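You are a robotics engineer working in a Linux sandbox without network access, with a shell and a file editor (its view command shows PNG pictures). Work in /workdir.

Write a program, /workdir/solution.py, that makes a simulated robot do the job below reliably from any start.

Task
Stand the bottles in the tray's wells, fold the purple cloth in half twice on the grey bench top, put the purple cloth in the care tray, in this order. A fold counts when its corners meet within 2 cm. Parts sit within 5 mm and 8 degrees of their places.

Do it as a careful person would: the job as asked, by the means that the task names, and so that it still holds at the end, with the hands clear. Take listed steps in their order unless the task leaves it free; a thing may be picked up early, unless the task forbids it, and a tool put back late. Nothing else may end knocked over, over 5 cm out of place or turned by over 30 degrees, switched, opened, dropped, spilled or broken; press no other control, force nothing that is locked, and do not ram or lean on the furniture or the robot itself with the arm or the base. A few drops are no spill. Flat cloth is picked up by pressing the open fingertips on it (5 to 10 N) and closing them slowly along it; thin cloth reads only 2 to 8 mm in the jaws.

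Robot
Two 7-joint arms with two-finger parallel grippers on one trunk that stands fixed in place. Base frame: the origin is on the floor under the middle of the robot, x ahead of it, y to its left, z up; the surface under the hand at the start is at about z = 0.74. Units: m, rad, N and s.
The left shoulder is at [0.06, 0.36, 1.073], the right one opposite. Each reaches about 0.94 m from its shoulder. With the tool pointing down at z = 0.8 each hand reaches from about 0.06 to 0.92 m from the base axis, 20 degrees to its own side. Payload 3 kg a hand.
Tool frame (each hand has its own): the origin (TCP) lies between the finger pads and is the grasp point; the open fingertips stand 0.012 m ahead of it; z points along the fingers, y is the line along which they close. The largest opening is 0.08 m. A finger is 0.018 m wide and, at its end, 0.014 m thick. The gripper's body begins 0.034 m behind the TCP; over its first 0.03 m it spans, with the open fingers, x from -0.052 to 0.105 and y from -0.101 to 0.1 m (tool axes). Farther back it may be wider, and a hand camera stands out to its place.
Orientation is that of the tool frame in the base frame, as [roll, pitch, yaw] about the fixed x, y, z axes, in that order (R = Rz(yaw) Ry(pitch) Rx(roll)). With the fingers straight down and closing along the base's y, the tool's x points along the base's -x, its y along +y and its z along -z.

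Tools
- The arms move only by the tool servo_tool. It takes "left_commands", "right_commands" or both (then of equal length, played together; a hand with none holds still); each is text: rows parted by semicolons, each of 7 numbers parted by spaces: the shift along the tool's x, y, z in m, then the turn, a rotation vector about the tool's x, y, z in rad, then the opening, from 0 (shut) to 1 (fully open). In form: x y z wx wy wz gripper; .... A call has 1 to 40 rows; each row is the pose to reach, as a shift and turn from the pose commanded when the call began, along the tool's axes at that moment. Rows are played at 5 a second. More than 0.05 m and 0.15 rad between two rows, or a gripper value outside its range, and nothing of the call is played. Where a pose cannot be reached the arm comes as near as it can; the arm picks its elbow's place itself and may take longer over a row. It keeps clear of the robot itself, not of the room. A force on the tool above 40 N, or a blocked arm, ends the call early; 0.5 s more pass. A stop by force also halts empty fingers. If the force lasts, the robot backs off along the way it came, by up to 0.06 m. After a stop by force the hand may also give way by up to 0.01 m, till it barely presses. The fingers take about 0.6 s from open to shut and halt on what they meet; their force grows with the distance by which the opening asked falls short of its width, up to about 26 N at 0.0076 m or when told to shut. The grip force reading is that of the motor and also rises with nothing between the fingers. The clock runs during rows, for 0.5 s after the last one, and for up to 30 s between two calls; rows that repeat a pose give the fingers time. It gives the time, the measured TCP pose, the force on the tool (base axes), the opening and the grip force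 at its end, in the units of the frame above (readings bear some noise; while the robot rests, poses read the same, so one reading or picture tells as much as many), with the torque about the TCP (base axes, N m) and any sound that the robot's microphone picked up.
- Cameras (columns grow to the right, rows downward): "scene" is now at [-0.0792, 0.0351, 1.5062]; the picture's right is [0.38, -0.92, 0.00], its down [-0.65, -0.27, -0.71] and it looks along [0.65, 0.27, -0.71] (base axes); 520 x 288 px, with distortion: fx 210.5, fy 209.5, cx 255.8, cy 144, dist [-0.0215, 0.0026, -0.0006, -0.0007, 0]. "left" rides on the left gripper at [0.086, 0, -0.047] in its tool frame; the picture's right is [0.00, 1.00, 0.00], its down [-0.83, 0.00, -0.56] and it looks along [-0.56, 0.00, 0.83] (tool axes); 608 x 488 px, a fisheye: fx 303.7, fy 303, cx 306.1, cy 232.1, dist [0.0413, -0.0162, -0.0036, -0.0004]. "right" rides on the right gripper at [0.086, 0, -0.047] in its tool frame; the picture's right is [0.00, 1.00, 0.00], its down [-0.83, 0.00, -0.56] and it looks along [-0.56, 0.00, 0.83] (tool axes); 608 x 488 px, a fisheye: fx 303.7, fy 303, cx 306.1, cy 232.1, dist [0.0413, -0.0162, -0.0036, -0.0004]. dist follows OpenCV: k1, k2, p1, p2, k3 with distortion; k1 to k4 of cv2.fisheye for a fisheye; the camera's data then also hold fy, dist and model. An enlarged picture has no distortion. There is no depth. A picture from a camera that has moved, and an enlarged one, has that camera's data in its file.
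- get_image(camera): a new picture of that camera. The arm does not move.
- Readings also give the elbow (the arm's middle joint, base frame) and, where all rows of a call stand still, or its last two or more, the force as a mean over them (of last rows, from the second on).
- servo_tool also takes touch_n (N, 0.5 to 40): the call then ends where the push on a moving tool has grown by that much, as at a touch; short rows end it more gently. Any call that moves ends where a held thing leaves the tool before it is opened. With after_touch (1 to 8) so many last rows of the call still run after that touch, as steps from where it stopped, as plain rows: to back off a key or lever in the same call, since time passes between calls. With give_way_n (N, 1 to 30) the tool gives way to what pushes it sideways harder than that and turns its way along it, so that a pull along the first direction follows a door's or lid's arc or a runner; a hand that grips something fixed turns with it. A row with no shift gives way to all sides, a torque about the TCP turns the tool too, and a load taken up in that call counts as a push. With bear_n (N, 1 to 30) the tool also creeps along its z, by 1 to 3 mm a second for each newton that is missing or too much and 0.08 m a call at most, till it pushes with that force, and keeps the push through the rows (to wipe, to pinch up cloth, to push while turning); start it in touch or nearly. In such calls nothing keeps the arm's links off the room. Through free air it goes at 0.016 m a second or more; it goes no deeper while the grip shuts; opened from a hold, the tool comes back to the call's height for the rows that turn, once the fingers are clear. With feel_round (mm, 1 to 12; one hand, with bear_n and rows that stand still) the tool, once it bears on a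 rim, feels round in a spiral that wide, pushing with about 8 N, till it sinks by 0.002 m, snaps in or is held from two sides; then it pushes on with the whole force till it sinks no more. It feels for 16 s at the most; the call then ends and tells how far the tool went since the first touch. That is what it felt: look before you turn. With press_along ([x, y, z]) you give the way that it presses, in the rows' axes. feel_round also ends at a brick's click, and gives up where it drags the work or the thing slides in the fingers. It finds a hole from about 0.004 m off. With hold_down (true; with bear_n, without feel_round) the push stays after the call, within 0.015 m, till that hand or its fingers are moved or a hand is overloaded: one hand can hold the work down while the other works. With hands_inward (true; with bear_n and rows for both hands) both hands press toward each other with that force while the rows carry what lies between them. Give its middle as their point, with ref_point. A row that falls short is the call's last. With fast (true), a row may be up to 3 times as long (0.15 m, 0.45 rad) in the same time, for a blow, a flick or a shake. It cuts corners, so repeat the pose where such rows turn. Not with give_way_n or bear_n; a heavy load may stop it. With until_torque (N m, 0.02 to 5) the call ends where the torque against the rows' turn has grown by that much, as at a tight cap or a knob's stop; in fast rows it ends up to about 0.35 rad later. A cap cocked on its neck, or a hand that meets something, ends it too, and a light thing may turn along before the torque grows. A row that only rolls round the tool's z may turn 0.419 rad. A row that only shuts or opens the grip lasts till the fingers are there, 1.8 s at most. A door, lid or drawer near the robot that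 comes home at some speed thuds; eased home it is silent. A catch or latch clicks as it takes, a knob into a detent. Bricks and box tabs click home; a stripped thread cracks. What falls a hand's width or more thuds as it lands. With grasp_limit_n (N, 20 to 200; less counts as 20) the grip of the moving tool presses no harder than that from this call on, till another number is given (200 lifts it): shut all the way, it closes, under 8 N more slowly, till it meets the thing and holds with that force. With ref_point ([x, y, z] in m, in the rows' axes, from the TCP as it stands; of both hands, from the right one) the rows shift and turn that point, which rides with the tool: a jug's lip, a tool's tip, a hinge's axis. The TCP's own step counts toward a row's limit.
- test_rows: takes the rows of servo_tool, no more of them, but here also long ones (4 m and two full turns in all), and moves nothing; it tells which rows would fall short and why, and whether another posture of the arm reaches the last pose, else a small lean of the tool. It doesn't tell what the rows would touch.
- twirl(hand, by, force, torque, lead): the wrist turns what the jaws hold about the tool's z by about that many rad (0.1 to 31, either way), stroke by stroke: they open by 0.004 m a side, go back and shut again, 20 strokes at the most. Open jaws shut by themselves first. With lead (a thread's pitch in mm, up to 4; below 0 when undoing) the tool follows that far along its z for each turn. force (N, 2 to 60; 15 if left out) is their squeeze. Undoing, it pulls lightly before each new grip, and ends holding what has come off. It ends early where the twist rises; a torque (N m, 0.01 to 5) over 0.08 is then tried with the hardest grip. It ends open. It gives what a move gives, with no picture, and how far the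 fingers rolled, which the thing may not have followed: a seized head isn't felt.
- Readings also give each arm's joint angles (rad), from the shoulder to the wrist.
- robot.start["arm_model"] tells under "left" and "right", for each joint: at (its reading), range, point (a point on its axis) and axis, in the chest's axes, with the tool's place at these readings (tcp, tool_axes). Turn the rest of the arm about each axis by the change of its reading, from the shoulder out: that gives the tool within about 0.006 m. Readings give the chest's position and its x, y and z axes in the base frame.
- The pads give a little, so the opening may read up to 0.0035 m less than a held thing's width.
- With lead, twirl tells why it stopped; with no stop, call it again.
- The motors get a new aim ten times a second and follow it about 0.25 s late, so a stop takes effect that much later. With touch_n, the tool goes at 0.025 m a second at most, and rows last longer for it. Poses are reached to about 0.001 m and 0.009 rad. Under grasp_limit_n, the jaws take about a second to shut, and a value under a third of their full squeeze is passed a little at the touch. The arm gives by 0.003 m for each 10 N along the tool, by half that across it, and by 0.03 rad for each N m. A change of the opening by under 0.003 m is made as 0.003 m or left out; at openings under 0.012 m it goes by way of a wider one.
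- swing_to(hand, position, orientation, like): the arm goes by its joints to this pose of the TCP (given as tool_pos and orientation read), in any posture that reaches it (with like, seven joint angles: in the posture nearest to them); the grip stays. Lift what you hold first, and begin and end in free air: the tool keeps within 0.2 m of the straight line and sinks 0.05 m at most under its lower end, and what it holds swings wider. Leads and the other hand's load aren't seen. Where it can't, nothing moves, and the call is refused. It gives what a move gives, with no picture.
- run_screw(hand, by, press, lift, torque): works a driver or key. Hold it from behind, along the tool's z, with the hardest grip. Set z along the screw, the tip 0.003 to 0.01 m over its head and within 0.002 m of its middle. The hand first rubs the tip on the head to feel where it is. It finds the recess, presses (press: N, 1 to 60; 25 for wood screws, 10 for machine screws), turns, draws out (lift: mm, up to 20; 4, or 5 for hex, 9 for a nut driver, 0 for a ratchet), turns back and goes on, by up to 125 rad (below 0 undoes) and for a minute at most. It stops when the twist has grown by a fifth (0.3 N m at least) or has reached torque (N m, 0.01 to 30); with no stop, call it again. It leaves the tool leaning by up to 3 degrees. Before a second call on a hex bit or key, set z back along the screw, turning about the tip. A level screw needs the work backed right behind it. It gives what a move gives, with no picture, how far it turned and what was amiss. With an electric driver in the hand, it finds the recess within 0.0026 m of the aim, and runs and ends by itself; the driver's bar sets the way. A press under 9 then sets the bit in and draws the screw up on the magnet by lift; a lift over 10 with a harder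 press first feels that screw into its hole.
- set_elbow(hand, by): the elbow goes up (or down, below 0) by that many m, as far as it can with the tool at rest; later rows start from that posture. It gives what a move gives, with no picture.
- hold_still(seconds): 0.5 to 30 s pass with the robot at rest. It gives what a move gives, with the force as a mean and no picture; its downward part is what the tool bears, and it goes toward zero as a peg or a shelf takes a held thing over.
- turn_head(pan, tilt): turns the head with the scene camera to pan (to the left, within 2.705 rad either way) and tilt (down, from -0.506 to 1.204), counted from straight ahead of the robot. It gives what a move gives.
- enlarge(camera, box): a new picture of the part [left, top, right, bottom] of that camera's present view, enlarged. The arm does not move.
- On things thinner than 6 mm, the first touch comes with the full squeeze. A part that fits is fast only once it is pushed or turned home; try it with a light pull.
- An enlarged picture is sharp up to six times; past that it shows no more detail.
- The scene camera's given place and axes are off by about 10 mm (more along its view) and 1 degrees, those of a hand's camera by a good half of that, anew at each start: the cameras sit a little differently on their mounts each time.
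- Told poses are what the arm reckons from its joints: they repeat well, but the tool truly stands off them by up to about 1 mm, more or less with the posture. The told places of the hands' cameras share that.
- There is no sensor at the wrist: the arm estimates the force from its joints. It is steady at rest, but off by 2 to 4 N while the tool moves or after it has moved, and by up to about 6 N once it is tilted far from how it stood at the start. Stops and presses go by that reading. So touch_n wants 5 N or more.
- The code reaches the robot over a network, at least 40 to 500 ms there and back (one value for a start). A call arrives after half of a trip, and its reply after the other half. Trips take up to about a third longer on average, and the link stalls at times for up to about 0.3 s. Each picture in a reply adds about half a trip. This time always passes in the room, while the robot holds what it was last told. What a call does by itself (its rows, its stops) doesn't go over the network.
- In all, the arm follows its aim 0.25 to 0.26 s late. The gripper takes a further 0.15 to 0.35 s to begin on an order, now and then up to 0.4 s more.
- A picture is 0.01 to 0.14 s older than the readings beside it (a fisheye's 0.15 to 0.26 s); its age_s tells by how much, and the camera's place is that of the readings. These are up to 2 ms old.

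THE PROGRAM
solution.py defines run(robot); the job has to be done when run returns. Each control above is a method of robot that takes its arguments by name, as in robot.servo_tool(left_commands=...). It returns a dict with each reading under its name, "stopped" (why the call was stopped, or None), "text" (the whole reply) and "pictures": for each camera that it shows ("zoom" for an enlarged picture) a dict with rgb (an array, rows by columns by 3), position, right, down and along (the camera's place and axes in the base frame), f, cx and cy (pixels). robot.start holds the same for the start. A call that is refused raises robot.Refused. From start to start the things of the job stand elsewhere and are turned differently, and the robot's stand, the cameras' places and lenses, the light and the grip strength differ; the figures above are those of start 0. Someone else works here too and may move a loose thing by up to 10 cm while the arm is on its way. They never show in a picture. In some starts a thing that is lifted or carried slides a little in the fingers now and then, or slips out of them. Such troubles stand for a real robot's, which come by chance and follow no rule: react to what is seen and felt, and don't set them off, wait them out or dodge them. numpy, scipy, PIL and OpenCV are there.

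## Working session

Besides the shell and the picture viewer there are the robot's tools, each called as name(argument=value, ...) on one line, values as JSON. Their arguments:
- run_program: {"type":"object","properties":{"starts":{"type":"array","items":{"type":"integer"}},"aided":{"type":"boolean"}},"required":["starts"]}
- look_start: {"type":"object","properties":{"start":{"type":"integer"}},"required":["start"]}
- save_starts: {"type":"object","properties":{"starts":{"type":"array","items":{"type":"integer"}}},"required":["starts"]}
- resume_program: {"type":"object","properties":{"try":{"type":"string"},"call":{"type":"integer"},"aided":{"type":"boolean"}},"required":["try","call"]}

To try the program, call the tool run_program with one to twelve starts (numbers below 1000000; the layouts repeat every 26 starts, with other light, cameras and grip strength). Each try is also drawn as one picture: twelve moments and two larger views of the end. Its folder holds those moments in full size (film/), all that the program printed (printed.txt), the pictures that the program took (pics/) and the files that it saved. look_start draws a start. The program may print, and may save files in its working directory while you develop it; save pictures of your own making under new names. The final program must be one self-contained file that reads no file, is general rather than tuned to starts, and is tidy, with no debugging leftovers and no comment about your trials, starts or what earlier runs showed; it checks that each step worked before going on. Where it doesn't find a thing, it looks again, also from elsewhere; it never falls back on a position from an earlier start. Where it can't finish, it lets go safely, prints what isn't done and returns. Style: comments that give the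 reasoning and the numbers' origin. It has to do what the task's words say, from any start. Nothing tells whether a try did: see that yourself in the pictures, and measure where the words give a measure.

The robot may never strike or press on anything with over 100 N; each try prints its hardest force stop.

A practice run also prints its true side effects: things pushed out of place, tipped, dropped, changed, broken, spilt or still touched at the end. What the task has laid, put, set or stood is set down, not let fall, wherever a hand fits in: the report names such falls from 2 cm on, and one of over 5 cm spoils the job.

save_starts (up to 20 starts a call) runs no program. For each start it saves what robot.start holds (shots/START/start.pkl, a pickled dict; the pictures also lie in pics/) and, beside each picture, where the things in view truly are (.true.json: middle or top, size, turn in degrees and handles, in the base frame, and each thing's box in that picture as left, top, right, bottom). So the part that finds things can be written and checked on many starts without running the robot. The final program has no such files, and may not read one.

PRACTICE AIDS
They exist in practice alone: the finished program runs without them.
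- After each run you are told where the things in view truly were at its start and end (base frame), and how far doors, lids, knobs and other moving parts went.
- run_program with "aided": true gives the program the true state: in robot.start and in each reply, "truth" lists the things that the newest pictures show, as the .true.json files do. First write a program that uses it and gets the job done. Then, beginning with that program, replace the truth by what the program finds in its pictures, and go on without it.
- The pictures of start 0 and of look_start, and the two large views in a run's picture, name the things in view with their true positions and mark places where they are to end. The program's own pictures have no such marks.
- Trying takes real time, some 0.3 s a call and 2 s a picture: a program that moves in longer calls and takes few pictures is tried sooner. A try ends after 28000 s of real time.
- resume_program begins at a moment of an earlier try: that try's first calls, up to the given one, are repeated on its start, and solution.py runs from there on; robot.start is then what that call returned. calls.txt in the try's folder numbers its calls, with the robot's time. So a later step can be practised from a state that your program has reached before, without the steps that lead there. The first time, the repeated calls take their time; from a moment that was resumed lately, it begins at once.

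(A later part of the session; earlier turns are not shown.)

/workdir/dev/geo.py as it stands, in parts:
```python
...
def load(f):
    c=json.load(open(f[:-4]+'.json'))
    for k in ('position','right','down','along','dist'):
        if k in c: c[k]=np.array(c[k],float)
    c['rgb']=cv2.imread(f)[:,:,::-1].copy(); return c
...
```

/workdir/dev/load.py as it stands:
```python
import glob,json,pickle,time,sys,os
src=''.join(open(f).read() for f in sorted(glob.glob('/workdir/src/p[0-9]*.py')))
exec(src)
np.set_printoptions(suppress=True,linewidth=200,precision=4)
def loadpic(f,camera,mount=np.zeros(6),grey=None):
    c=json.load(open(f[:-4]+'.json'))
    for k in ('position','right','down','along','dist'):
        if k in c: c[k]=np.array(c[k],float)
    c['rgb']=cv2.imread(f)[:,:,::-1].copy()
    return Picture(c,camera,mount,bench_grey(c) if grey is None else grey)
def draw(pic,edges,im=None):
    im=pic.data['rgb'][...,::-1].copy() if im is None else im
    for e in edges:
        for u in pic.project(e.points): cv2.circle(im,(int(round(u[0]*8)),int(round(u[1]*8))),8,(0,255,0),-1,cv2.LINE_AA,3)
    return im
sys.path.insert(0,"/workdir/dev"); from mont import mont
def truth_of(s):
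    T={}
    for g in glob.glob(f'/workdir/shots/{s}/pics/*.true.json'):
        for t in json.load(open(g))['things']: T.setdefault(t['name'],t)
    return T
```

```bash
cd /workdir && cat src/p2_bench.py src/p3_bottles.py
```

```text
# ------------------------------------------------------------------------------ looking round

# At this height the fingertips pass over the tallest bottle with 5 cm to spare.
CRUISE_Z = 0.92

# Places and yaws from which the two cameras see all of the workspace, each set from another
# side. From each they look twice, with these leans: near, and far.
OVERVIEWS = ({"left": ([0.38, 0.36], -0.2), "right": ([0.38, -0.16], 0.2)},
             {"left": ([0.60, 0.34], -1.2), "right": ([0.55, -0.22], 1.0)},
             {"left": ([0.55, 0.20], 0.4), "right": ([0.55, -0.30], 0.0)})
OVERVIEW_LEANS = (0.42, 0.0)


def within_reach(hand, pose):
    """The pose, drawn toward the shoulder as far as it takes."""
    inward = unit(SHOULDER[hand][:2] - pose[:2])
    for _ in range(40):
        if reach_left(hand, pose) > 0:
            break
        pose = shifted(pose, 0.01 * inward)
    return pose


def hand_clearance(pose, opening, points):
    """The gap between a hand and the nearest of some points.

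    The hand is three boxes in the tool's axes: fingers, body with camera, and wrist.
    """
    spread = opening / 2 + 0.028
    boxes = np.array([[[-0.012, -spread, -0.034], [0.012, spread, FINGERTIP]],
                      [[-0.052, -0.101, -0.120], [0.105, 0.101, -0.034]],
                      [[-0.070, -0.070, -0.300], [0.070, 0.070, -0.120]]])
    local = ((points - pose[:3]) @ tool_axes(pose))[:, None]
    outside = np.maximum(boxes[:, 0] - local, local - boxes[:, 1])
    gaps = np.where(outside.max(-1) > 0, length(np.maximum(outside, 0)), outside.max(-1))
    return gaps.min(initial=1.0)


class Bench:
    """What was last seen on the bench, and the ways of looking at it anew."""

    def __init__(self, rig):
        self.rig = rig
        self.tray = None
        self.bottles = {}           # where each stands, be it on the bench or in its well
        self.cloth = self.bare = None
        self.edge = self.lane = None    # x of the front edge; y of the clear strip to fold on

    def overview(self, turn=0):
        rig, pictures = self.rig, []
        for lean in OVERVIEW_LEANS:
            rig.move_hands({hand: [raised(rig.aim[hand], max(rig.aim[hand][2], 1.0)),
                                   pose_at(xy, 1.13, yaw, lean)]
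                            for hand, (xy, yaw) in OVERVIEWS[turn].items()})
            pictures += [rig.look(hand) for hand in HANDS]
        rig.unwind(*HANDS)
        self.cloth, self.bare = cloth_cells(pictures), bare_cells(pictures)
        return pictures

    def search(self, spot):
        """Look over the bench, from further sides if need be, till spot(pictures) finds a thing."""
        pictures = []
        for turn in range(len(OVERVIEWS)):
            pictures += self.overview(turn)
            found = spot(pictures)
            if found is not None:
                return found
        return None

    def go_over(self, tray):
        view = pose_to_view(at_height(tray, TRAY_RIM_Z), 0.35, 0.0, -0.35)
        self.rig.travel("left", within_reach("left", view), CRUISE_Z)

    def over_tray(self):
        """Find the tray anywhere on the bench, and look straight down on it."""
        def spot(pictures):
            tray = spot_tray(pictures)
            if tray is None:
                return None
            self.go_over(tray)
            return spot_tray([self.rig.look("left")])

        tray = self.search(spot)
        if tray is None:
            raise Setback("the tray is nowhere to be seen")
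        return tray

    def calibrate(self):
        """Find the tray, and use it to learn how the hands' cameras sit on their mounts."""
        rig = self.rig
        tray = self.over_tray()
        pictures = [rig.look_closely("left", tray_box(tray))]
        # Turning the hand shows a camera's offset, shifting it sideways shows its twist.
        views = {"left": [(0.9, 0, 0), (0, 0.15, 0.15), (-1.5, -0.1, 0), (0, 0.1, -0.2)],
                 "right": [(0.2, 0.1, -0.3), (0.5, 0.2, -0.1), (1.9, 0.2, 0)]}
        for hand, other in (HANDS, HANDS[::-1]):
            rig.park(other)
            for yaw, lean, aside in views[hand]:
                pose = pose_to_view(at_height(tray, TRAY_RIM_Z) + [0, aside, 0], 0.35, yaw, lean)
                rig.move(hand, within_reach(hand, pose))
                pictures.append(rig.look_closely(hand, tray_box(tray)))
        tray, mounts, share = fit_mounts(tray, pictures)
        if share < 0.55:
            raise Setback("the tray did not look the same from all sides")
        self.tray = tray
        rig.mount.update(mounts)

    def survey(self):
        self.calibrate()
        self.find_edge()
        return True

    def check_tray(self):
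        """Refit the tray from where the left hand is. False if it isn't about where it was."""
        picture = self.rig.look_closely("left", tray_box(self.tray))
        tray, share = fit_tray(self.tray, picture)
        # Bottles and cloth hide parts of it, so less of a fit will do where it hasn't moved.
        fits = share > (0.3 if length(tray[:2] - self.tray[:2]) < 0.003 else 0.5)
        if fits:
            self.tray = tray
        return fits

    def find_tray(self):
        """Look at the tray, and for it all over if it has been moved."""
        self.go_over(self.tray)
        if self.check_tray():
            return
        tray = self.over_tray()
        tray[2] = self.tray[2] + wrap(tray[2] - self.tray[2], np.pi)
        self.tray = tray
        if not self.check_tray():
            raise Setback("the tray can't be made out")

    def find_bottles(self):
        """The foot and axis of each bottle that does not stand in its well."""
        def spot(pictures):
            places = {bottle: spot_bottle(pictures, bottle) for bottle in BOTTLES
                      if not stands_in_well(pictures, self.tray, bottle)}
            return places if all(places.values()) else None

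        places = self.search(spot)
        if places is None:
            self.find_tray()
            raise Setback("a bottle is nowhere to be seen")
        self.bottles = {bottle: on_tray(self.tray, bottle.well) for bottle in BOTTLES}
        self.bottles.update({bottle: (foot + bottle.height / 2 * axis)[:2]
                             for bottle, (foot, axis) in places.items()})
        return places

    def find_cloth(self):
        def spot(pictures):
            cells = WORKSPACE.xy[cloth_cells(pictures)]
            # Even as a tight heap it covers more than a square of 7 cm.
            return cells.mean(0) if len(cells) * WORKSPACE.cell**2 > 0.07**2 else None

        place = self.search(spot)
        if place is None:
            raise Setback("the cloth is nowhere to be seen")
        return place

    def find_edge(self):
        """Find the bench's front edge, which the robot stands square to."""
        rig = self.rig
        self.overview()
        x, y = WORKSPACE.xy[:, 0, 0], WORKSPACE.xy[0, :, 1]
        rough = np.median(x[self.bare[:, np.abs(y) < 0.2].argmax(0)]) - WORKSPACE.cell
        rig.move_hands({"left": [pose_to_view(np.array([rough + 0.10, 0.05, BENCH_Z]), 0.36, 0.0, -0.4)],
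                        "right": [PARK["right"]]})
        picture = rig.look_closely("left", cube(np.array([rough, 0.03, BENCH_Z]), [0.04, 0.2, 0]))
        along = np.linspace(-0.15, 0.2, 60)
        (edge,), share = fit_edges(
            lambda edge: [(picture, Edge(at_height(np.c_[0 * along + edge, along], BENCH_Z),
                                         np.array([-1.0, 0, 0]), "light"))],
            [rough], [0.02], (0.02, 0.005, 0.002))
        if share < 0.4:
            raise Setback("the bench's front edge can't be made out")
        self.edge = edge

    def choose_lane(self):
        """Choose where along the front edge to fold, as near to the robot's middle as may be."""
        x, y = WORKSPACE.xy[:, 0, 0], WORKSPACE.xy[0, :, 1]
        # The flat cloth needs bare top, and the hands beside it need room for their cameras.
        free = self.bare[(x > self.edge + 0.02) & (x < self.edge + 0.33)].mean(0) > 0.96
        spare = ndimage.distance_transform_edt(free) * WORKSPACE.cell - CLOTH_SIDE / 2
        obstacles = self.obstacles(cloth=False)
        for i in np.flatnonzero(spare > -0.05):
            spare[i] = min(spare[i], *(
                hand_clearance(pose, 0.04, obstacles) + 0.01 for by in (0.0, 0.15, 0.3)
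                for pose in hand_poses(stance([self.edge + by, y[i]], LOW_Z, WIDEST)).values()))
        self.lane = y[(np.minimum(spare, 0.05) - 0.05 * np.abs(y)).argmax()]

    def obstacles(self, but=None, cloth=True):
        """Points on the tops of what stands about."""
        ring = heading(np.arange(8) * np.pi / 4)
        tray = Grid(-TRAY_HALF, TRAY_HALF + 0.001, 0.011).xy.reshape(-1, 2)
        solid = np.abs(tray - COMPARTMENT).max(1) > 0.10
        points = [at_height(on_tray(self.tray, tray[solid]), TRAY_RIM_Z)]
        if cloth:
            # A heap of this cloth stands 5 to 7 cm high at its peak.
            points.append(at_height(WORKSPACE.xy[::2, ::2][self.cloth[::2, ::2]], BENCH_Z + 0.06))
        for bottle, xy in self.bottles.items():
            if bottle != but:
                points += [at_height(xy + bottle.CAP_RADIUS * ring, TRAY_FLOOR_Z + bottle.height)]
                points += [at_height(xy + bottle.radius * ring, TRAY_FLOOR_Z + share * bottle.shoulder)
                           for share in (0.5, 0.75, 1.0)]
        return np.concatenate(points)


# ------------------------------------------------------------------------------ the bottle step

CAP_OPENING = 0.044         # 12 mm to spare on either side of a cap
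FOOT_CLEARANCE = 0.015      # a carried bottle just passes over leads and their plugs
STANDOFF = 0.07             # from this far back the camera sees a whole bottle


def best_yaw(hand, point, lean, obstacles, strain=0.0):
    """The pose at a point with this lean that is in reach and clearest, or None."""
    ahead = bearing(point - SHOULDER[hand])
    choices = []
    for turn in SIDE[hand] * np.arange(-3.2, 1.5, 0.2):
        pose = pose_at(point, point[2], ahead + turn, lean)
        if all(reach_left(hand, p, strain) > 0 for p in (pose, backed_off(pose, STANDOFF), raised(pose, 0.96))):
            gap = min(hand_clearance(p, CAP_OPENING, obstacles)
                      for p in (pose, backed_off(pose, STANDOFF / 2)))
            if gap > 0.002:
                choices.append((min(gap, 0.015) - 0.002 * abs(wrap(pose[3])), tuple(pose)))
    return np.array(max(choices)[1]) if choices else None


def plan_carry(bench, hand, bottle, start, goal, floor):
    """Poses to take a bottle by its cap and to set it down, as upright as reach allows.

    A bottle is round, so the hand may turn on the way; only its lean has to stay.
    """
    obstacles = bench.obstacles(but=bottle)
    for strain, lean in product((0.0, 0.008, 0.015), (0.0, 0.25, 0.45, -0.45, 0.65, -0.65, 0.9, -0.9)):
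        take = best_yaw(hand, at_height(start, BENCH_Z + bottle.grip_height), lean, obstacles, strain)
        if take is not None:
            put = best_yaw(hand, at_height(goal, floor + bottle.grip_height), lean, obstacles)
            if put is not None:
                return take, put
    return None


def relay_place(bench, bottle):
    """A clear spot that both hands reach, for bottles that are too far for the left hand."""
    room = ndimage.distance_transform_edt(bench.bare & ~bench.cloth) * WORKSPACE.cell
    room = np.minimum(room, 0.06)
    for other, xy in bench.bottles.items():
        if other != bottle:
            room = np.minimum(room, length(WORKSPACE.xy - xy) - 0.04)
    farthest = np.max([length(WORKSPACE.xy - SHOULDER[hand][:2]) for hand in HANDS], axis=0)
    score = room - np.maximum(farthest - 0.74, 0) - 0.02 * length(WORKSPACE.xy - bench.bottles[bottle])
    return WORKSPACE.place(np.unravel_index(score.argmax(), score.shape))


def carrying_route(bench, hand, bottle, start, goal):
    """Poses that carry a bottle round what is in its way, as low as may be.

    Should it slip out of the fingers, it then drops a finger's width and stays upright.
    """
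    obstacles = bench.obstacles(but=bottle)
    way = (goal - start)[:2]
    u = np.linspace(0, 1, 200)[:, None]
    choices = []
    for share, bulge in product((0.15, 0.5, 0.85), np.arange(-0.9, 0.91, 0.1)):
        curve = start + u * (goal - start)
        curve[:, :2] += 2 * u * (1 - u) * ((share - 0.5) * way + bulge * across(way))
        # Evenly spaced at one row each: 0.11 m or 0.5 rad a second.
        rows = np.r_[0, np.cumsum(length(np.diff(curve, axis=0) * [45, 45, 0, 10, 0, 0]))]
        poses = curve[np.searchsorted(rows, np.linspace(0, rows[-1], int(rows[-1]) + 3)[:-1])]
        poses = np.vstack([poses, goal])
        near = length(poses[:, None, :2] - obstacles[:, :2]) < bottle.radius + 0.022
        tops = np.where(near, obstacles[:, 2], BENCH_Z).max(1)
        feet = (tops - 0.02 * np.abs(np.subtract.outer(*2 * [np.arange(len(tops))]))).max(1)
        poses[:, 2] = feet + FOOT_CLEARANCE + bottle.grip_height
        cost = ((feet - BENCH_Z + 0.01)**2 + 0.0003 * (1 - WORKSPACE.read(bench.bare, poses[:, :2]))).sum()
        over_bench = poses[:, 0].min() > min(bench.edge + 0.05, start[0] - 0.003, goal[0] - 0.003)
        in_reach = min(reach_left(hand, pose) for pose in poses) > min(reach_left(hand, start), 0)
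        choices.append((cost + (not over_bench) + (not in_reach) * (1 + abs(bulge)), poses))
    poses = min(choices, key=lambda choice: choice[0])[1]
    for pose in poses:
        # The hand has to pass the other bottles, too.
        while hand_clearance(pose, 2 * Bottle.CAP_RADIUS, obstacles) < 0.006:
            pose[2] += 0.005
    poses[:, 2] = ndimage.maximum_filter1d(poses[:, 2], 2, origin=-1)
    return poses


def bottle_box(bottle, xy):
    return cube(at_height(xy, BENCH_Z + bottle.height / 2), [0.035, 0.035, bottle.height / 2 + 0.01])


def holds_cap(rig, hand):
    return abs(rig.width(hand) - 2 * Bottle.CAP_RADIUS + 0.0015) < 0.004


def grip_cap(rig, hand, bottle, pose):
    rig.move(hand, pose, speed=0.15)
    rig.grip({hand: 0.0})
    if not holds_cap(rig, hand):
        let_go_of_bottle(rig, hand)
        raise Setback(f"the fingers missed the cap of the {bottle.name}")


def take_bottle(rig, hand, bottle, pose):
    """Come close, look again in case the bottle was moved meanwhile, and grip its cap."""
    rig.opening[hand] = CAP_OPENING
    rig.travel(hand, backed_off(pose, STANDOFF), CRUISE_Z)
    for _ in range(3):
        picture = rig.look_closely(hand, bottle_box(bottle, pose[:2]))
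        xy, share = fit_bottle(picture, bottle, pose[:2])
        if share < 0.5:
            raise Setback(f"the {bottle.name} is not where it was seen")
        miss, pose = length(xy - pose[:2]), np.r_[xy, pose[2:]]
        if miss < 0.004:
            break
        rig.move(hand, backed_off(pose, STANDOFF))
    grip_cap(rig, hand, bottle, pose)


def let_go_of_bottle(rig, hand):
    rig.grip({hand: CAP_OPENING})
    rig.move(hand, backed_off(rig.aim[hand], STANDOFF), speed=0.15)


def held_bottle(rig, hand, bottle):
    """The held bottle's foot and axis, by a close look."""
    pose = rig.pose(hand)
    foot = pose[:3] - bottle.grip_height * UP
    picture = rig.look_closely(hand, cube(foot + 0.04 * UP, [0.03, 0.03, 0.04]))
    seen_foot, axis, share = fit_tilted_bottle([picture], bottle, foot, UP, held=True)
    return (seen_foot, axis) if share > 0.4 else (foot, UP)


def carry_bottle(bench, hand, bottle, put):
    rig = bench.rig
    rig.move(hand, *carrying_route(bench, hand, bottle, rig.aim[hand], put))
    if not holds_cap(rig, hand):
        raise Setback(f"the {bottle.name} slipped out of the fingers")


def set_on_bench(bench, hand, bottle, put):
    carry_bottle(bench, hand, bottle, put)
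    bench.rig.touch_down(hand, put[2] - 0.003)
    let_go_of_bottle(bench.rig, hand)


def set_in_well(bench, bottle, put):
    """Line the held bottle up with its well by sight, and lower it. Returns whether it went in."""
    rig = bench.rig
    carry_bottle(bench, "left", bottle, put)
    hover = rig.aim["left"]
    for _ in range(4):
        if not bench.check_tray():
            return False
        foot, _ = held_bottle(rig, "left", bottle)
        well = at_height(on_tray(bench.tray, bottle.well), TRAY_RIM_Z + 0.005)
        over = shifted(rig.pose("left"), well - foot)
        rig.move("left", raised(over, hover[2]), over, speed=0.15)
        rig.settle("left", over)
        rig.touch_down("left", over[2] - 0.034)
        # The well is 25 mm deep; a bottle on its rim has come down by 5 only.
        if over[2] - rig.pose("left")[2] > 0.024:
            let_go_of_bottle(rig, "left")
            return True
        rig.move("left", raised(over, hover[2]), speed=0.15)
    return False


def plan_righting(bench, bottle, foot, axis):
    """A hand, and its poses to take a fallen bottle by the cap and stand it on a clear spot.

    A bottle that lies too far off for that is only brought there, still lying.
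    """
    place = relay_place(bench, bottle)
    # A hand that leans so far may meet the bench top itself.
    obstacles = np.vstack([bench.obstacles(but=bottle),
                           at_height(WORKSPACE.xy[::4, ::4].reshape(-1, 2), BENCH_Z)])
    cap = foot + bottle.grip_height * axis
    cap[2] = max(cap[2], BENCH_Z + 0.016)
    fallen = np.arccos(axis[2])
    for leans, turn, z in (((0.25, 0.0, 0.55), fallen, BENCH_Z + bottle.grip_height),
                           ((0.0, -0.3, -0.6), 0.0, BENCH_Z + bottle.radius + 0.004)):
        choices = []
        # The camera is beyond the cap's end or over the foot; the fingers lean toward the foot.
        for hand, beyond, lean, turns in product(HANDS, (1, -1), leans, (-1, 0, 1)):
            lean = min(lean, fallen)
            take = pose_at(cap, cap[2], bearing(-beyond * axis) + 2 * np.pi * turns, beyond * lean)
            if min(reach_left(hand, pose, 0.008) for pose in (take, backed_off(take, STANDOFF))) > 0:
                put = best_yaw(hand, at_height(place, z), beyond * (lean - turn), obstacles)
                if put is not None:
                    gap = min(hand_clearance(take, CAP_OPENING, obstacles), 0.002)
                    choices.append((gap + 0.001 * (3 * lean + beyond - abs(put[3] - take[3]) / 3),
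                                    hand, take, put))
        if choices:
            return max(choices, key=lambda choice: choice[0])[1:]
    raise Setback(f"no hand can get at the fallen {bottle.name}")


def right_bottle(bench, bottle, foot, axis):
    """Stand a fallen bottle up again on the bench."""
    rig = bench.rig
    hand = "left" if foot[1] > 0 else "right"
    rig.park(OTHER[hand])
    middle, pictures = foot + bottle.height / 2 * axis, []
    for turn in (-0.6, 0.6):        # two sides of it give its height
        pose = pose_to_view(middle, 0.26, bearing(middle - SHOULDER[hand]) + turn, 0.1)
        rig.move(hand, within_reach(hand, raised(pose, max(pose[2], CRUISE_Z))))
        pictures.append(rig.look_closely(hand, cube(middle, 0.07)))
    foot, axis, share = max((fit_tilted_bottle(pictures, bottle, *guess) for guess in
                             ((foot, axis), (middle - 0.02 * UP, UP))), key=lambda fit: fit[2])
    if share < 0.35:
        raise Setback(f"the fallen {bottle.name} can't be made out")
    hand, take, put = plan_righting(bench, bottle, foot, axis)
    rig.park(OTHER[hand])
    rig.opening[hand] = CAP_OPENING
    rig.travel(hand, backed_off(take, STANDOFF), CRUISE_Z)
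    grip_cap(rig, hand, bottle, take)
    # It is turned upright on the way, clear of the tray's rim and the cloth.
    rig.move(hand, shifted(take, [0, 0, 0.06]), shifted((take + put) / 2, [0, 0, 0.07]),
             shifted(put, [0, 0, 0.05]), shifted(put, [0, 0, 0.012]), speed=0.15)
    rig.touch_down(hand, put[2] - 0.005)
    let_go_of_bottle(rig, hand)


def stand_bottles(bench):
    """Look, and take the next bottle a stage on. Returns True once all stand in their wells."""
    rig = bench.rig
    places = bench.find_bottles()
    if not places:
        return True
    bottle, (start, axis) = next(iter(places.items()))
    if axis[2] < 0.5:
        right_bottle(bench, bottle, start, axis)
        return False
    plan = plan_carry(bench, "left", bottle, start, on_tray(bench.tray, bottle.well), TRAY_FLOOR_Z)
    if plan is not None and abs(plan[0][4]) < 0.3 and reach_left("left", plan[0]) > 0:
        rig.park("right")
        take_bottle(rig, "left", bottle, plan[0])
        taken = rig.aim["left"]
        if not set_in_well(bench, bottle, plan[1]):
            set_on_bench(bench, "left", bottle, taken)
            bench.find_tray()
            raise Setback(f"the {bottle.name} would not go into its well")
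        return False
    relay = relay_place(bench, bottle)
    plans = {hand: plan_carry(bench, hand, bottle, start, relay, BENCH_Z) for hand in HANDS}
    able = [hand for hand in HANDS if plans[hand] is not None]
    if not able:
        raise Setback(f"no hand can get at the {bottle.name}")
    hand = min(able, key=lambda hand: abs(plans[hand][0][4]) - reach_left(hand, plans[hand][0]))
    rig.park(OTHER[hand])
    take_bottle(rig, hand, bottle, plans[hand][0])
    set_on_bench(bench, hand, bottle, plans[hand][1])
    return False
```

```bash
cd /workdir && cat dev/h2.py dev/e8.py dev/e10.py dev/st.py dev/mk.sh dev/lg.sh; ls dev; grep -n "SHORT" runs/053_start2*/log.txt | head -8
```

```text
# ---- cloth logging
NS=[0]
def tc(rig,fresh=False):
    if fresh: rig.robot.get_image(camera='scene')
    t=TRUTH.get('purple cloth')
    return None if t is None else np.array(t['own_corners'])
def gapstr(c):
    if c is None: return ''
    D=length(c[:,None]-c[None]); 
    return str(np.round(1000*(c-[0,0,0.74])).astype(int).tolist()).replace(' ','')+' gaps '+' '.join('%.0f'%(1000*D[i,j]) for i,j in ((0,1),(1,2),(2,3),(3,0),(0,2),(1,3)))
def draw_outline(o,tag,half=0.22,marks=()):
    g=Grid(o.middle-half,o.middle+half,half/200); p=o.picture
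    px=p.project(at_height(g.xy[::-1,::-1],BENCH_Z+0.003)).astype(np.float32)
    im=cv2.remap(p.data['rgb'][...,::-1],px[...,0],px[...,1],cv2.INTER_AREA)
    im=np.clip(im*(190/p.grey.mean()),0,255).astype(np.uint8)
    U=lambda q:tuple(int(v) for v in (len(g.xy)-1-(np.array(q)[:2]-g.low)/g.cell)[::-1])
    for i,q in enumerate(TRUTH.get('purple cloth',{}).get('own_corners',[])):
        cv2.circle(im,U(q),3,(0,255,0) if q[2]<0.75 else (0,200,255),1); cv2.putText(im,str(i),(U(q)[0]+5,U(q)[1]),0,0.5,(0,255,0),1)
    for t in o.tips():
        if t.trust>0.15: cv2.putText(im,'%.0f'%(10*t.trust),(U(t.xy)[0]-14,U(t.xy)[1]+12),0,0.45,(255,255,255),1)
    for q in marks: cv2.drawMarker(im,U(q),(0,0,255),cv2.MARKER_CROSS,10,2)
    cv2.putText(im,tag,(5,45),0,0.6,(0,255,255),2)
    return im
LAST={}
_view=Cloth.view
def view(self,*a,**k):
    pass
    o=_view(self,*a,**k); rig=self.bench.rig
    if AIDED: rig.robot.get_image(camera='scene')
    rect=sorted(cv2.minAreaRect(o.points.astype(np.float32))[1])
    tag='v%d #%d f%d'%(NS[0],rig.robot.n,self.folds)
    log('VIEW',tag,'t=%.0f'%rig.readings['clock'],'area %.2f'%(o.area/CLOTH_SIDE**2),'rect %.0f x %.0f fill %.2f'%(1000*rect[0],1000*rect[1],o.area/rect[0]/rect[1]),gapstr(tc(rig)))
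    LAST.update(o=o,tag=tag,name=f'snap{NS[0]:02d}.png'); cv2.imwrite(LAST['name'],draw_outline(o,tag))
    pickle.dump(dict(data={k:v for k,v in o.picture.data.items()},grey=o.picture.grey,mount=rig.mount,middle=o.grid.low+0.3,truth=tc(rig),folds=self.folds,edge=self.bench.edge),open(f'view{NS[0]:02d}.pkl','wb'))
    pickle.dump(dict(mount=rig.mount,grey=rig.grey,tray=self.bench.tray,edge=self.bench.edge,lane=self.bench.lane,bare=self.bench.bare,cloth=self.bench.cloth,C={k:(v.__name__ if callable(v) else v) for k,v in self.__dict__.items() if k!='bench'},n=rig.robot.n),open(f'state{NS[0]:02d}.pkl','wb'))
    NS[0]+=1
    return o
Cloth.view=view
_pinch=pinch
def pinch(rig,*hands):
    if LAST: cv2.imwrite(LAST['name'],draw_outline(LAST['o'],LAST['tag'],marks=[rig.aim[h] for h in hands]))
    try: _pinch(rig,*hands)
    finally: log('PINCH',[rig.width(h) for h in hands])
_letgo=let_go_of_cloth
def let_go_of_cloth(rig,*hands):
    if AIDED: log('LETGO',[rig.pose(h)[:3] for h in hands],[rig.width(h) for h in hands],gapstr(tc(rig,True)))
    _letgo(rig,*hands)
_to=take_overhang
def take_overhang(bench,poses):
    rig=bench.rig; _to(bench,poses)
    log('TOOK',[rig.pose(h)[:3] for h in poses],[rig.width(h) for h in poses],gapstr(tc(rig,True)) if AIDED else '')
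    if AIDED:
      for h in poses:
        p=rig.look_closely(h,cube(rig.pose(h)[:3],[0.025,0.025,0.025]))
        cv2.imwrite(f'snap{NS[0]-1:02d}{h[0]}.png',np.clip(p.data['rgb'][...,::-1]*(200/p.grey.mean()),0,255).astype(np.uint8))
_sc=see_corner
def see_corner(rig,hand,e,d):
    r=_sc(rig,hand,e,d)
    if AIDED and hand=='right': log('MID',gapstr(tc(rig,True)))
    return r
watch('stretch','shove','see_corner','take_corners','pull_hem_to_edge','fold_sheet','fold_strip','stow','spread')
AIDED=True
def resume(robot,s):
    rig=Rig(Spy(robot)); bench=Bench(rig)
    rig.mount['left'],rig.mount['right'],bench.tray=(np.array(v) for v in STATES[s])
    bench.bottles={b:on_tray(bench.tray,b.well) for b in BOTTLES}
    return rig,bench
STATES={1:([0.0036,-0.0064,-0.0043,-0.0115,-0.0102,-0.0076],[0.0043,0,0.0035,-0.0005,0.0002,-0.0093],[0.6899,0.4086,1.6906]),
        11:([0.004,0.0015,0.0112,0.0033,-0.0002,-0.0032],[-0.0026,0.0018,-0.0013,-0.007,-0.0024,-0.0086],[0.5963,0.3746,2.2043])}
def run(robot):
    rig,bench,cloth=restore(robot)
    for k in range(STEPS):
        try:
            if cloth.advance(): break
        except Setback as e:
            print('SETBACK',e); log('SETBACK',e); break
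    else: cloth.view()
_run=run
watch('spot_bottle','fit_tilted_bottle','plan_righting','set_in_well','fetch','stands_in_well')
_cl=Bench.choose_lane
def cl(self): _cl(self); log('LANE',self.edge,self.lane,self.tray)
Bench.choose_lane=cl
_lgs=let_go_safely
def let_go_safely(bench):
    import sys
    log('SETBACK',sys.exc_info()[1],f'#{bench.rig.robot.n}'); _lgs(bench)
_cr=carrying_route
def carrying_route(bench,hand,bottle,a,b):
    r=_cr(bench,hand,bottle,a,b); log('CARRY',hand,bottle.name,np.round(1000*(r[:,2]-bottle.grip_height-BENCH_Z)).astype(int).tolist()); return r
def run(robot):
    _run(Spy(robot))
# usage: st.py RUN VIEWNO STEPS [START]  -> dev/state.py, prints the call to resume from
import sys,glob,pickle,zlib,base64,re
d=glob.glob(f'/workdir/runs/{sys.argv[1]}*')[0]
raw=open(f'{d}/state{int(sys.argv[2]):02d}.pkl','rb').read(); S=pickle.loads(raw)
open('/workdir/dev/state.py','w').write(f'''
import zlib,base64
STATE=pickle.loads(zlib.decompress(base64.b64decode({base64.b64encode(zlib.compress(raw))!r})))
def restore(robot):
    rig=Rig(Spy(robot)); bench=Bench(rig); S=STATE
    rig.mount,rig.grey=S['mount'],S['grey']; bench.tray,bench.edge,bench.lane,bench.bare,bench.cloth=(S[k] for k in ('tray','edge','lane','bare','cloth'))
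    bench.bottles={{b:on_tray(bench.tray,b.well) for b in BOTTLES}}
    for h in HANDS: rig.look(h)
    cloth=Cloth(bench); cloth.__dict__.update(S['C'])
    cloth.last=globals().get(S['C'].get('last') or '')
    return rig,bench,cloth
STEPS={sys.argv[3]}
''')
calls=[l for l in open(d+'/calls.txt').read().splitlines() if l.strip()]
last=int(re.match(r'\s*(\d+)',calls[-1]).group(1))
own=max(int(m) for m in re.findall(r'^  #(\d+) ',open(d+'/log.txt').read(),re.M))
print(d.split('/')[-1],'resume at',last-own+S['n'])
#!/bin/bash
cd /workdir; cat src/p[0-9]*.py dev/hooks.py "${@/#/dev/}" > solution.py; python3 dev/names.py solution.py; date
#!/bin/bash
# usage: lg.sh RUNDIRGLOB : the log without the per-call lines
cd /workdir; for d in runs/$1*; do echo "== $d"; grep -v '^  #' $d/log.txt | grep -v -E "${2:-zzzz}" | cut -c1-200; done
cal.py
cl.py
col.py
e1.py
e10.py
e2.py
e3.py
e4.py
e5.py
e6.py
e7.py
e8.py
e9.py
geo.py
h2.py
hooks.py
last.sh
lg.sh
lib0.py
load.py
mk.sh
mont.py
names.py
prof.py
room.py
st.py
state.py
t1.py
t2.py
t3.py
t4.py
t5.py
t6.py
views.py
344:SHORT #209 left hand out of reach, approached as far as the arm can: row 8 (row 8: joint 6 at its end (1 is at the shoulder); short by 0.009 m and 0.0 rad) [ 2.11  0.96 -0.83  2.79 -0.07 -0.58  0.16]
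349:SHORT #212 left hand out of reach, approached as far as the arm can: row 3 (row 3: joint 6 at its end (1 is at the shoulder); short by 0.006 m and 0.0 rad) [ 2.06  0.93 -0.82  2.77 -0.06 -0.57  0.1 ]
353:SHORT #214 left hand out of reach, approached as far as the arm can: row 1 (row 1: joint 6 at its end (1 is at the shoulder); short by 0.005 m and 0.017 rad) [ 2.01  0.9  -0.77  2.77  0.04 -0.57  0.  ]
360:SHORT #217 left hand out of reach, approached as far as the arm can: row 5 (row 5: joint 1 at its end (1 is at the shoulder); short by 0.009 m and 0.0 rad) [ 2.87  0.51 -1.68  2.96  0.16 -0.12 -0.4 ]
366:SHORT #220 left hand out of reach, approached as far as the arm can: row 2 (row 2: joint 1 at its end (1 is at the shoulder); short by 0.007 m and 0.052 rad) [ 2.86  0.61 -1.46  2.83  1.19  0.01 -1.2 ]
370:SHORT #222 left hand out of reach, approached as far as the arm can: row 1 (row 1: joint 1 at its end (1 is at the shoulder); short by 0.006 m and 0.052 rad) [ 2.86  0.64 -1.47  2.82  1.18  0.05 -1.18]
374:SHORT #224 left hand out of reach, approached as far as the arm can: row 1 (row 1: joint 1 at its end (1 is at the shoulder); short by 0.005 m and 0.035 rad) [ 2.86  0.66 -1.48  2.82  1.17  0.09 -1.16]
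394:SHORT #235 left hand out of reach, approached as far as the arm can: row 6 (row 6: joint 6 at its end (1 is at the shoulder); short by 0.004 m and 0.0 rad) [ 2.1   0.9  -0.78  2.8   0.04 -0.56  0.05]
```

```bash
cd /workdir && cat dev/geo.py | head -80; cat dev/hooks.py; sed -n 330,375p runs/053_start2*/log.txt | cut -c1-220
```

```text
import json,glob,pickle
import numpy as np, cv2
from scipy.spatial.transform import Rotation as Rot
from scipy.optimize import least_squares
from scipy import ndimage
from lib0 import project
def load(f):
    c=json.load(open(f[:-4]+'.json'))
    for k in ('position','right','down','along','dist'):
        if k in c: c[k]=np.array(c[k],float)
    c['rgb']=cv2.imread(f)[:,:,::-1].copy(); return c
def fix(cam,x):
    A=np.stack([cam['right'],cam['down'],cam['along']],1); B=A@Rot.from_rotvec(x[3:6]).as_matrix()
    c=dict(cam,position=cam['position']+A@x[:3],right=B[:,0],down=B[:,1],along=B[:,2])
    if len(x)>6: c['f']=cam['f']*(1+x[6])
    return c
def tw(t,P):
    c,s=np.cos(t[2]),np.sin(t[2]); P=np.asarray(P,float)
    return np.stack([t[0]+c*P[...,0]-s*P[...,1],t[1]+s*P[...,0]+c*P[...,1],P[...,2]],-1)
def outline(t,cam):
    out=[];nn=[]
    H=np.array([0.11,0.138])
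    for ax in (0,1):
        for sg in (-1,1):
            n=np.zeros(3);n[ax]=sg
            u=np.linspace(-0.92,0.92,30)
            P=np.zeros((30,3));P[:,ax]=sg*H[ax];P[:,1-ax]=u*H[1-ax]
            w=tw(t,P[15]); nw=tw(t,P[15]+n)-w
            facing=(cam['position']-w)[:2]@nw[:2]>0
            P[:,2]=0.74 if facing else 0.77
            out.append(P); nn.append(np.tile(np.cross(n,[0,0,1]),(30,1)))
    return np.vstack(out),np.vstack(nn)
def edges(t,cam,reach):
    P,T=outline(t,cam); uv=project(cam,tw(t,P)); d=project(cam,tw(t,P+0.002*T))-uv
    n=np.stack([-d[:,1],d[:,0]],1); n/=np.linalg.norm(n,axis=1)[:,None]
    n*=np.sign(((uv-project(cam,[t[0],t[1],0.755]))*n).sum(1))[:,None]
    f=cv2.GaussianBlur(cam['rgb'].astype(np.float32),(0,0),0.8)+4
    W=np.log(f[...,0]**2/f[...,1]/f[...,2])
    s=np.arange(-reach,reach+.01,0.25); Q=uv[:,None]+s[None,:,None]*n[:,None]
    v=ndimage.map_coordinates(W,[Q[...,1],Q[...,0]],order=1,cval=np.nan)
    g=-ndimage.gaussian_filter1d(v,3,axis=1,order=1)
    ok=np.isfinite(g).all(1); g=np.nan_to_num(g); k=g.argmax(1)
    L=ndimage.map_coordinates(f[...,2],[Q[...,1],Q[...,0]],order=1)
    gl=ndimage.gaussian_filter1d(L,2,axis=1,order=1); gl[np.abs(s[None]-s[k][:,None])>2]=-9; k2=gl.argmax(1)
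    ok&=g.max(1)>0.015
    return P[ok],(uv+s[k2][:,None]*n)[ok],n[ok]
if __name__=='__main__':
  for run in sorted(glob.glob('../runs/005_*')):
    T=pickle.load(open(run+'/truth.pkl','rb')); tt=T['care tray']
    zs=sorted(glob.glob(run+'/pics/*zoom.png')); cams=[load(f) for f in zs[:5]]; hand=[0,0,0,0,1]
    t0=np.array([*tt['centre'][:2],np.radians(tt['yaw'])])
    for N in (6,7):
      x=np.r_[t0,np.zeros(2*N)]
      for reach in (25,8,4):
        E=[edges(x[:3],fix(c,x[3+N*h:3+N*h+N]),reach) for c,h in zip(cams,hand)]
        def res(x):
            r=[((project(fix(c,x[3+N*h:3+N*h+N]),tw(x[:3],P))-q)*n).sum(1) for c,h,(P,q,n) in zip(cams,hand,E)]
            return np.concatenate(r+[x[3:]/0.01])
        sol=least_squares(res,x,loss='cauchy',f_scale=reach/6,x_scale=0.001); x=sol.x
      print(run,'dt',np.round((x[:3]-t0)*1000,1),'L',np.round(x[3:3+N]*1000,1),'R',np.round(x[3+N:]*1000,1),'res',np.median(np.abs(sol.fun)).round(2),len(sol.fun))
      if N==6: x6=x
    x=x6
    c=fix(cams[0],x[3:9]); g=np.arange(-0.15,0.15,0.0005); X,Y=np.meshgrid(g,g)
    uv=project(c,tw(x[:3],np.stack([X,Y,0*X+0.77],-1))).astype(np.float32)
    im=cv2.remap(c['rgb'],uv[...,0],uv[...,1],cv2.INTER_LINEAR)
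    cv2.imwrite('../tmp/rect_%s.png'%run[-2:],im[...,::-1])
    pickle.dump(x,open(run+'/cal.pkl','wb'))

# ---- development hooks
import functools, pickle, time
np.set_printoptions(suppress=True, linewidth=200, precision=3)
TRUTH = {}
def log(*a):
    with open('log.txt', 'a') as f: print(*(str(x).replace("\n", "").replace("array", "") for x in a), file=f)
class Spy:
    def __init__(s, r):
        s.r = r; s.start = r.start; s.Refused = r.Refused; s.n = 0; s.see(r.start)
    def see(s, o):
        for t in o.get('truth') or []: TRUTH[t['name']] = t
    def __getattr__(s, name):
        def call(**kw):
            o = getattr(s.r, name)(**kw); s.n += 1; s.see(o)
            if name == 'servo_tool':
                for h in HANDS:
                    if h + '_commands' in kw:
                        log(f"  #{s.n} t={o['clock']:.1f} {h[0]} p={o[h+'_tool_pos']} F={o[h+'_force']} w={o[h+'_width']} q={np.round(o[h+'_joint angles'],1).tolist()}", {k: v for k, v in kw.items() if 'commands' not in k} or '', (o['stopped'] or '')[:90], [f'{k}: {v}' for k, v in o.items() if 'sound' in k or 'heard' in k] or '')
                for l in o['text'].splitlines():
                    if 'out of reach' in l: log('SHORT', f'#{s.n}', l[:230], np.round(o[l.split()[0] + '_joint angles'], 2) if l.split()[0] in HANDS else '')
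            elif name in ('swing_to', 'set_elbow'): log(f"  #{s.n} {name} t={o['clock']:.1f}", kw['hand'], o[kw['hand'] + '_joint angles'])
            elif name in ('get_image', 'enlarge'): log(f"  #{s.n} {name} {kw['camera']}")
            return o
        return call
def _short(v):
    if isinstance(v, Bottle): return v.name[:3]
    if isinstance(v, np.ndarray): return str(v) if v.size < 14 else f'array{v.shape}'
    if isinstance(v, (tuple, list)): return '(' + ', '.join(_short(x) for x in v[:6]) + ')'
    if isinstance(v, dict): return '{' + ', '.join(f'{_short(k)}: {_short(x)}' for k, x in v.items()) + '}'
    if isinstance(v, (float, np.floating)): return '%.4f' % v
    if isinstance(v, (str, int, bool, type(None), np.bool_)): return str(v)
    return type(v).__name__
def watch(*names):
    for n in names:
        if n not in globals(): continue
        def mk(f, n=n):
            @functools.wraps(f)
            def g(*a, **k):
                o = f(*a, **k); log(n, _short([x for x in a if not isinstance(x, (Picture, Rig, Bench, list))]), '->', _short(o)); return o
            return g
        globals()[n] = mk(globals()[n])
watch('spot_tray', 'fit_tray', 'fit_mounts', 'fit_bottle', 'fit_held_bottle', 'plan_carry', 'relay_place')
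  #202 t=384.1 l p=[0.3752, -0.012, 0.7534] F=[2.9, -0.7, 4.0] w=0.0797 q=[0.7, 0.5, 0.1, 2.4, -0.2, 0.3, -0.5] {'bear_n': 4}  
  #203 t=385.6 l p=[0.375, -0.0126, 0.7983] F=[-1.0, -0.2, -0.8] w=0.0797 q=[0.7, 0.4, 0.2, 2.4, -0.2, 0.4, -0.5]   
shove ([ 0.405 -0.012], [ 0.375 -0.012], -0.0068, 0.0397) -> None
  #204 t=390.3 l p=[0.4726, -0.0135, 1.0307] F=[-2.0, 0.3, -1.5] w=0.0797 q=[0.6, 0.2, 0.1, 1.9, 0.1, 1.3, 0.6]   
  #204 t=390.3 r p=[0.4209, -0.4497, 1.1019] F=[1.4, 0.4, -0.4] w=0.0398 q=[0.1, -0.6, -0.3, 2.5, -0.2, 1.2, -0.1]   
  #205 enlarge left
  #206 get_image scene
VIEW v7 #206 f1 t=390 area 0.52 rect 149 x 303 fill 0.97 [[289,56,5],[291,57,0],[582,64,5],[573,60,3]] gaps 5 291 10 284 293 282
  #207 t=396.5 l p=[0.3799, 0.0383, 0.8484] F=[-1.0, 0.9, 0.2] w=0.0797 q=[0.3, 0.2, 0.4, 2.6, 0.3, 0.2, -1.1]   
  #207 t=396.5 r p=[0.379, -0.0807, 0.8502] F=[1.4, 0.7, 1.0] w=0.0398 q=[0.9, 0.1, -0.2, 2.7, 0.6, 0.3, -1.4]   
  #208 t=401.7 l p=[0.2919, 0.0397, 0.7908] F=[0.1, 0.2, 0.7] w=0.0797 q=[2.0, 0.6, -0.6, 2.8, 0.5, -0.5, -0.5]   
  #208 t=401.7 r p=[0.292, -0.0828, 0.7926] F=[1.6, 0.5, 2.3] w=0.0797 q=[0.2, 0.2, 0.6, 2.8, -2.3, 0.6, 1.5]   
  #209 t=404.0 l p=[0.2989, 0.0408, 0.7445] F=[-1.9, 0.7, -1.2] w=0.0797 q=[2.1, 1.0, -0.8, 2.8, -0.1, -0.6, 0.2]   
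  #209 t=404.0 r p=[0.3072, -0.0829, 0.7446] F=[1.5, 0.4, 1.8] w=0.0797 q=[0.2, 0.5, 0.6, 2.7, -2.4, 0.7, 1.5]   
SHORT #209 left hand out of reach, approached as far as the arm can: row 8 (row 8: joint 6 at its end (1 is at the shoulder); short by 0.009 m and 0.0 rad) [ 2.11  0.96 -0.83  2.79 -0.07 -0.58  0.16]
  #210 set_elbow t=405.2 left [2.068, 0.916, -0.773, 2.786, 0.033, -0.579, 0.051]
  #211 set_elbow t=406.5 right [0.483, 0.407, 0.361, 2.667, -2.395, 0.642, 1.634]
  #212 t=407.7 l p=[0.3111, 0.0407, 0.7455] F=[-1.9, 0.5, -0.7] w=0.0797 q=[2.1, 0.9, -0.8, 2.8, -0.1, -0.6, 0.1]   
  #212 t=407.7 r p=[0.3177, -0.0815, 0.7446] F=[1.6, 0.9, 1.2] w=0.0797 q=[0.5, 0.4, 0.4, 2.6, -2.4, 0.6, 1.6]   
SHORT #212 left hand out of reach, approached as far as the arm can: row 3 (row 3: joint 6 at its end (1 is at the shoulder); short by 0.006 m and 0.0 rad) [ 2.06  0.93 -0.82  2.77 -0.06 -0.57  0.1 ]
  #213 set_elbow t=408.8 left [2.028, 0.909, -0.782, 2.77, 0.012, -0.569, 0.031]
  #214 t=409.7 l p=[0.3127, 0.0403, 0.7456] F=[-1.1, 1.0, -1.5] w=0.0797 q=[2.0, 0.9, -0.8, 2.8, 0.0, -0.6, 0.0]   
  #214 t=409.7 r p=[0.3174, -0.0816, 0.7437] F=[0.9, 1.6, 0.7] w=0.0797 q=[0.5, 0.4, 0.4, 2.6, -2.4, 0.6, 1.6]   
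SHORT #214 left hand out of reach, approached as far as the arm can: row 1 (row 1: joint 6 at its end (1 is at the shoulder); short by 0.005 m and 0.017 rad) [ 2.01  0.9  -0.77  2.77  0.04 -0.57  0.  ]
  #215 set_elbow t=410.7 left [2.011, 0.901, -0.766, 2.766, 0.037, -0.569, 0.0]
SETBACK a hand fell short of its pose #215
  #216 t=412.2 l p=[0.3116, 0.0403, 0.7458] F=[-3.2, 0.6, -2.4] w=0.0445 q=[2.0, 0.9, -0.8, 2.8, 0.0, -0.6, -0.0]   
  #216 t=412.2 r p=[0.3125, -0.0815, 0.7418] F=[-7.0, 2.6, -6.0] w=0.0462 q=[0.5, 0.4, 0.4, 2.6, -2.4, 0.6, 1.6]   
  #217 t=414.0 l p=[0.3126, 0.0414, 0.9115] F=[-0.8, 0.7, 0.0] w=0.0439 q=[2.9, 0.5, -1.7, 3.0, 0.2, -0.1, -0.4]   
  #217 t=414.0 r p=[0.3169, -0.0805, 0.9217] F=[1.0, 2.0, -0.3] w=0.0439 q=[0.4, -0.3, 0.3, 2.9, -1.7, 0.2, 0.9]   
SHORT #217 left hand out of reach, approached as far as the arm can: row 5 (row 5: joint 1 at its end (1 is at the shoulder); short by 0.009 m and 0.0 rad) [ 2.87  0.51 -1.68  2.96  0.16 -0.12 -0.4 ]
  #218 set_elbow t=415.0 left [2.868, 0.51, -1.676, 2.957, 0.161, -0.122, -0.396]
  #219 t=417.8 l p=[0.3124, 0.04, 0.9196] F=[0.6, 0.7, -0.8] w=0.0439 q=[2.9, 0.6, -1.5, 2.8, 1.2, -0.0, -1.2]   
  #219 t=417.8 r p=[0.312, -0.0819, 0.9207] F=[1.3, 1.6, 0.5] w=0.0439 q=[0.4, -0.3, 0.3, 2.9, -1.7, 0.2, 0.9]   
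  #220 t=418.9 l p=[0.3138, 0.0398, 0.9207] F=[-0.2, 0.0, -0.5] w=0.0439 q=[2.9, 0.6, -1.5, 2.8, 1.2, 0.0, -1.2]   
  #220 t=418.9 r p=[0.3175, -0.0985, 0.9288] F=[0.1, 0.7, 0.5] w=0.0439 q=[0.4, -0.4, 0.3, 2.9, -1.5, 0.2, 0.7]   
SHORT #220 left hand out of reach, approached as far as the arm can: row 2 (row 2: joint 1 at its end (1 is at the shoulder); short by 0.007 m and 0.052 rad) [ 2.86  0.61 -1.46  2.83  1.19  0.01 -1.2 ]
  #221 set_elbow t=419.9 left [2.855, 0.611, -1.459, 2.831, 1.19, 0.009, -1.196]
  #222 t=420.7 l p=[0.3153, 0.0381, 0.9209] F=[-0.7, 1.0, -0.5] w=0.0439 q=[2.9, 0.6, -1.5, 2.8, 1.2, 0.1, -1.2]   
  #222 t=420.7 r p=[0.3169, -0.0982, 0.9275] F=[1.4, 0.3, 0.6] w=0.0439 q=[0.4, -0.4, 0.3, 2.9, -1.5, 0.2, 0.7]   
SHORT #222 left hand out of reach, approached as far as the arm can: row 1 (row 1: joint 1 at its end (1 is at the shoulder); short by 0.006 m and 0.052 rad) [ 2.86  0.64 -1.47  2.82  1.18  0.05 -1.18]
  #223 set_elbow t=421.7 left [2.855, 0.635, -1.473, 2.822, 1.18, 0.052, -1.175]
  #224 t=422.6 l p=[0.3165, 0.0385, 0.9208] F=[-1.3, 1.0, 0.0] w=0.0439 q=[2.9, 0.7, -1.5, 2.8, 1.2, 0.1, -1.2]   
  #224 t=422.6 r p=[0.3169, -0.098, 0.9286] F=[0.5, 0.9, 1.3] w=0.0439 q=[0.4, -0.4, 0.3, 2.9, -1.5, 0.2, 0.7]   
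SHORT #224 left hand out of reach, approached as far as the arm can: row 1 (row 1: joint 1 at its end (1 is at the shoulder); short by 0.005 m and 0.035 rad) [ 2.86  0.66 -1.48  2.82  1.17  0.09 -1.16]
  #225 set_elbow t=423.6 left [2.859, 0.648, -1.484, 2.824, 1.138, 0.072, -1.134]
```

```bash
cd /workdir && python3 -c "
import pickle,glob,numpy as np
np.set_printoptions(precision=3,suppress=True)
s=pickle.load(open(glob.glob('shots/2/start.pkl')[0],'rb'))
m=s['arm_model']
import pprint; pprint.pprint(m,width=200)
"; cat dev/room.py | head -50
```

```text
{'left': {'at': [-0.14678, -0.61523, 0.01641, 2.73982, 0.01134, 1.01857, -0.13771],
          'axis': [[0.0, 0.0, -1.0], [-0.1463, 0.9892, 0.0], [0.571, 0.0844, -0.8166], [-0.133, 0.9911, 0.0094], [-0.8423, -0.1181, 0.5259], [-0.1389, 0.9903, -0.0002], [0.0014, 0.0004, 1.0]],
          'point': [[0.06, 0.36, 0.0], [0.06, 0.36, 0.0], [-0.1204, 0.3333, 0.2581], [-0.0536, 0.3418, 0.3057], [0.313, 0.3923, 0.1739], [0.313, 0.3923, 0.1739], [0.3999, 0.4045, 0.0668]],
          'range': [[-2.86234, 2.86234], [-1.72788, 1.72788], [-2.86234, 2.86234], [0.10472, 3.03687], [-2.86234, 2.86234], [-0.57596, 3.12414], [-3.64774, 2.07694]],
          'slides': [False, False, False, False, False, False, False],
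          'tcp': [0.3998, 0.4044, -0.0332],
          'tool_axes': [[-1.0, -0.0016, 0.0014], [-0.0016, 1.0, -0.0004], [-0.0014, -0.0004, -1.0]]},
 'right': {'at': [0.52028, -0.03334, 0.07767, 2.29773, 0.00367, 0.87738, 0.59551],
           'axis': [[0.0, 0.0, 1.0], [-0.4971, 0.8677, 0.0], [-0.029, -0.0166, 0.9994], [-0.5629, 0.8265, -0.0026], [0.6364, 0.4314, -0.6394], [-0.5609, 0.8279, 0.0002], [-0.0003, 0.0001, -1.0]],
           'point': [[0.06, -0.36, 0.0], [0.06, -0.36, 0.0], [0.0508, -0.3652, 0.3158], [0.119, -0.3188, 0.3186], [0.4069, -0.1233, 0.1365], [0.4069, -0.1233, 0.1365], [0.4797, -0.074, 0.0295]],
           'range': [[-2.86234, 2.86234], [-1.72788, 1.72788], [-2.86234, 2.86234], [0.10472, 3.03687], [-2.86234, 2.86234], [-0.57596, 3.12414], [-3.64774, 2.07694]],
           'slides': [False, False, False, False, False, False, False],
           'tcp': [0.4797, -0.074, -0.0705],
           'tool_axes': [[-1.0, 0.0001, 0.0003], [0.0001, 1.0, 0.0001], [-0.0003, 0.0001, -1.0]]}}
exec(open('/workdir/dev/load.py').read())
for s in range(26):
    T=[t for f in glob.glob(f'/workdir/shots/{s}/pics/*.true.json') for t in json.load(open(f))['things']]
    N={t['name']:t for t in T}
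    red=[t for t in T if t['name']=='red plug']; rp=max(red,key=lambda t:t['centre'][1])['centre']
    E=N['grey bench top']['top'][0]-N['grey bench top']['size'][1]/2 if 'grey bench top' in N else rp[0]-0.126
    t=N['care tray']; tray=np.r_[t['centre'][:2],np.radians(t['yaw'])]
    P=on_tray(tray,Grid(-TRAY_HALF,TRAY_HALF+0.001,0.005).xy.reshape(-1,2))
    W=on_tray(tray,[b.well for b in BOTTLES])
    m=P[P[:,0]<E+0.30]; w=W[W[:,0]<E+0.40]
    print(s,'E %.3f'%E,'lead',rp[:2],'tray y>%.3f'%(m[:,1].min() if len(m) else 9),'all %.3f'%P[:,1].min(),'well',W[W[:,1].argmin()].round(3),'tray',t['centre'][:2],t['yaw'],'cloth',N['purple cloth']['centre'][:2])
```

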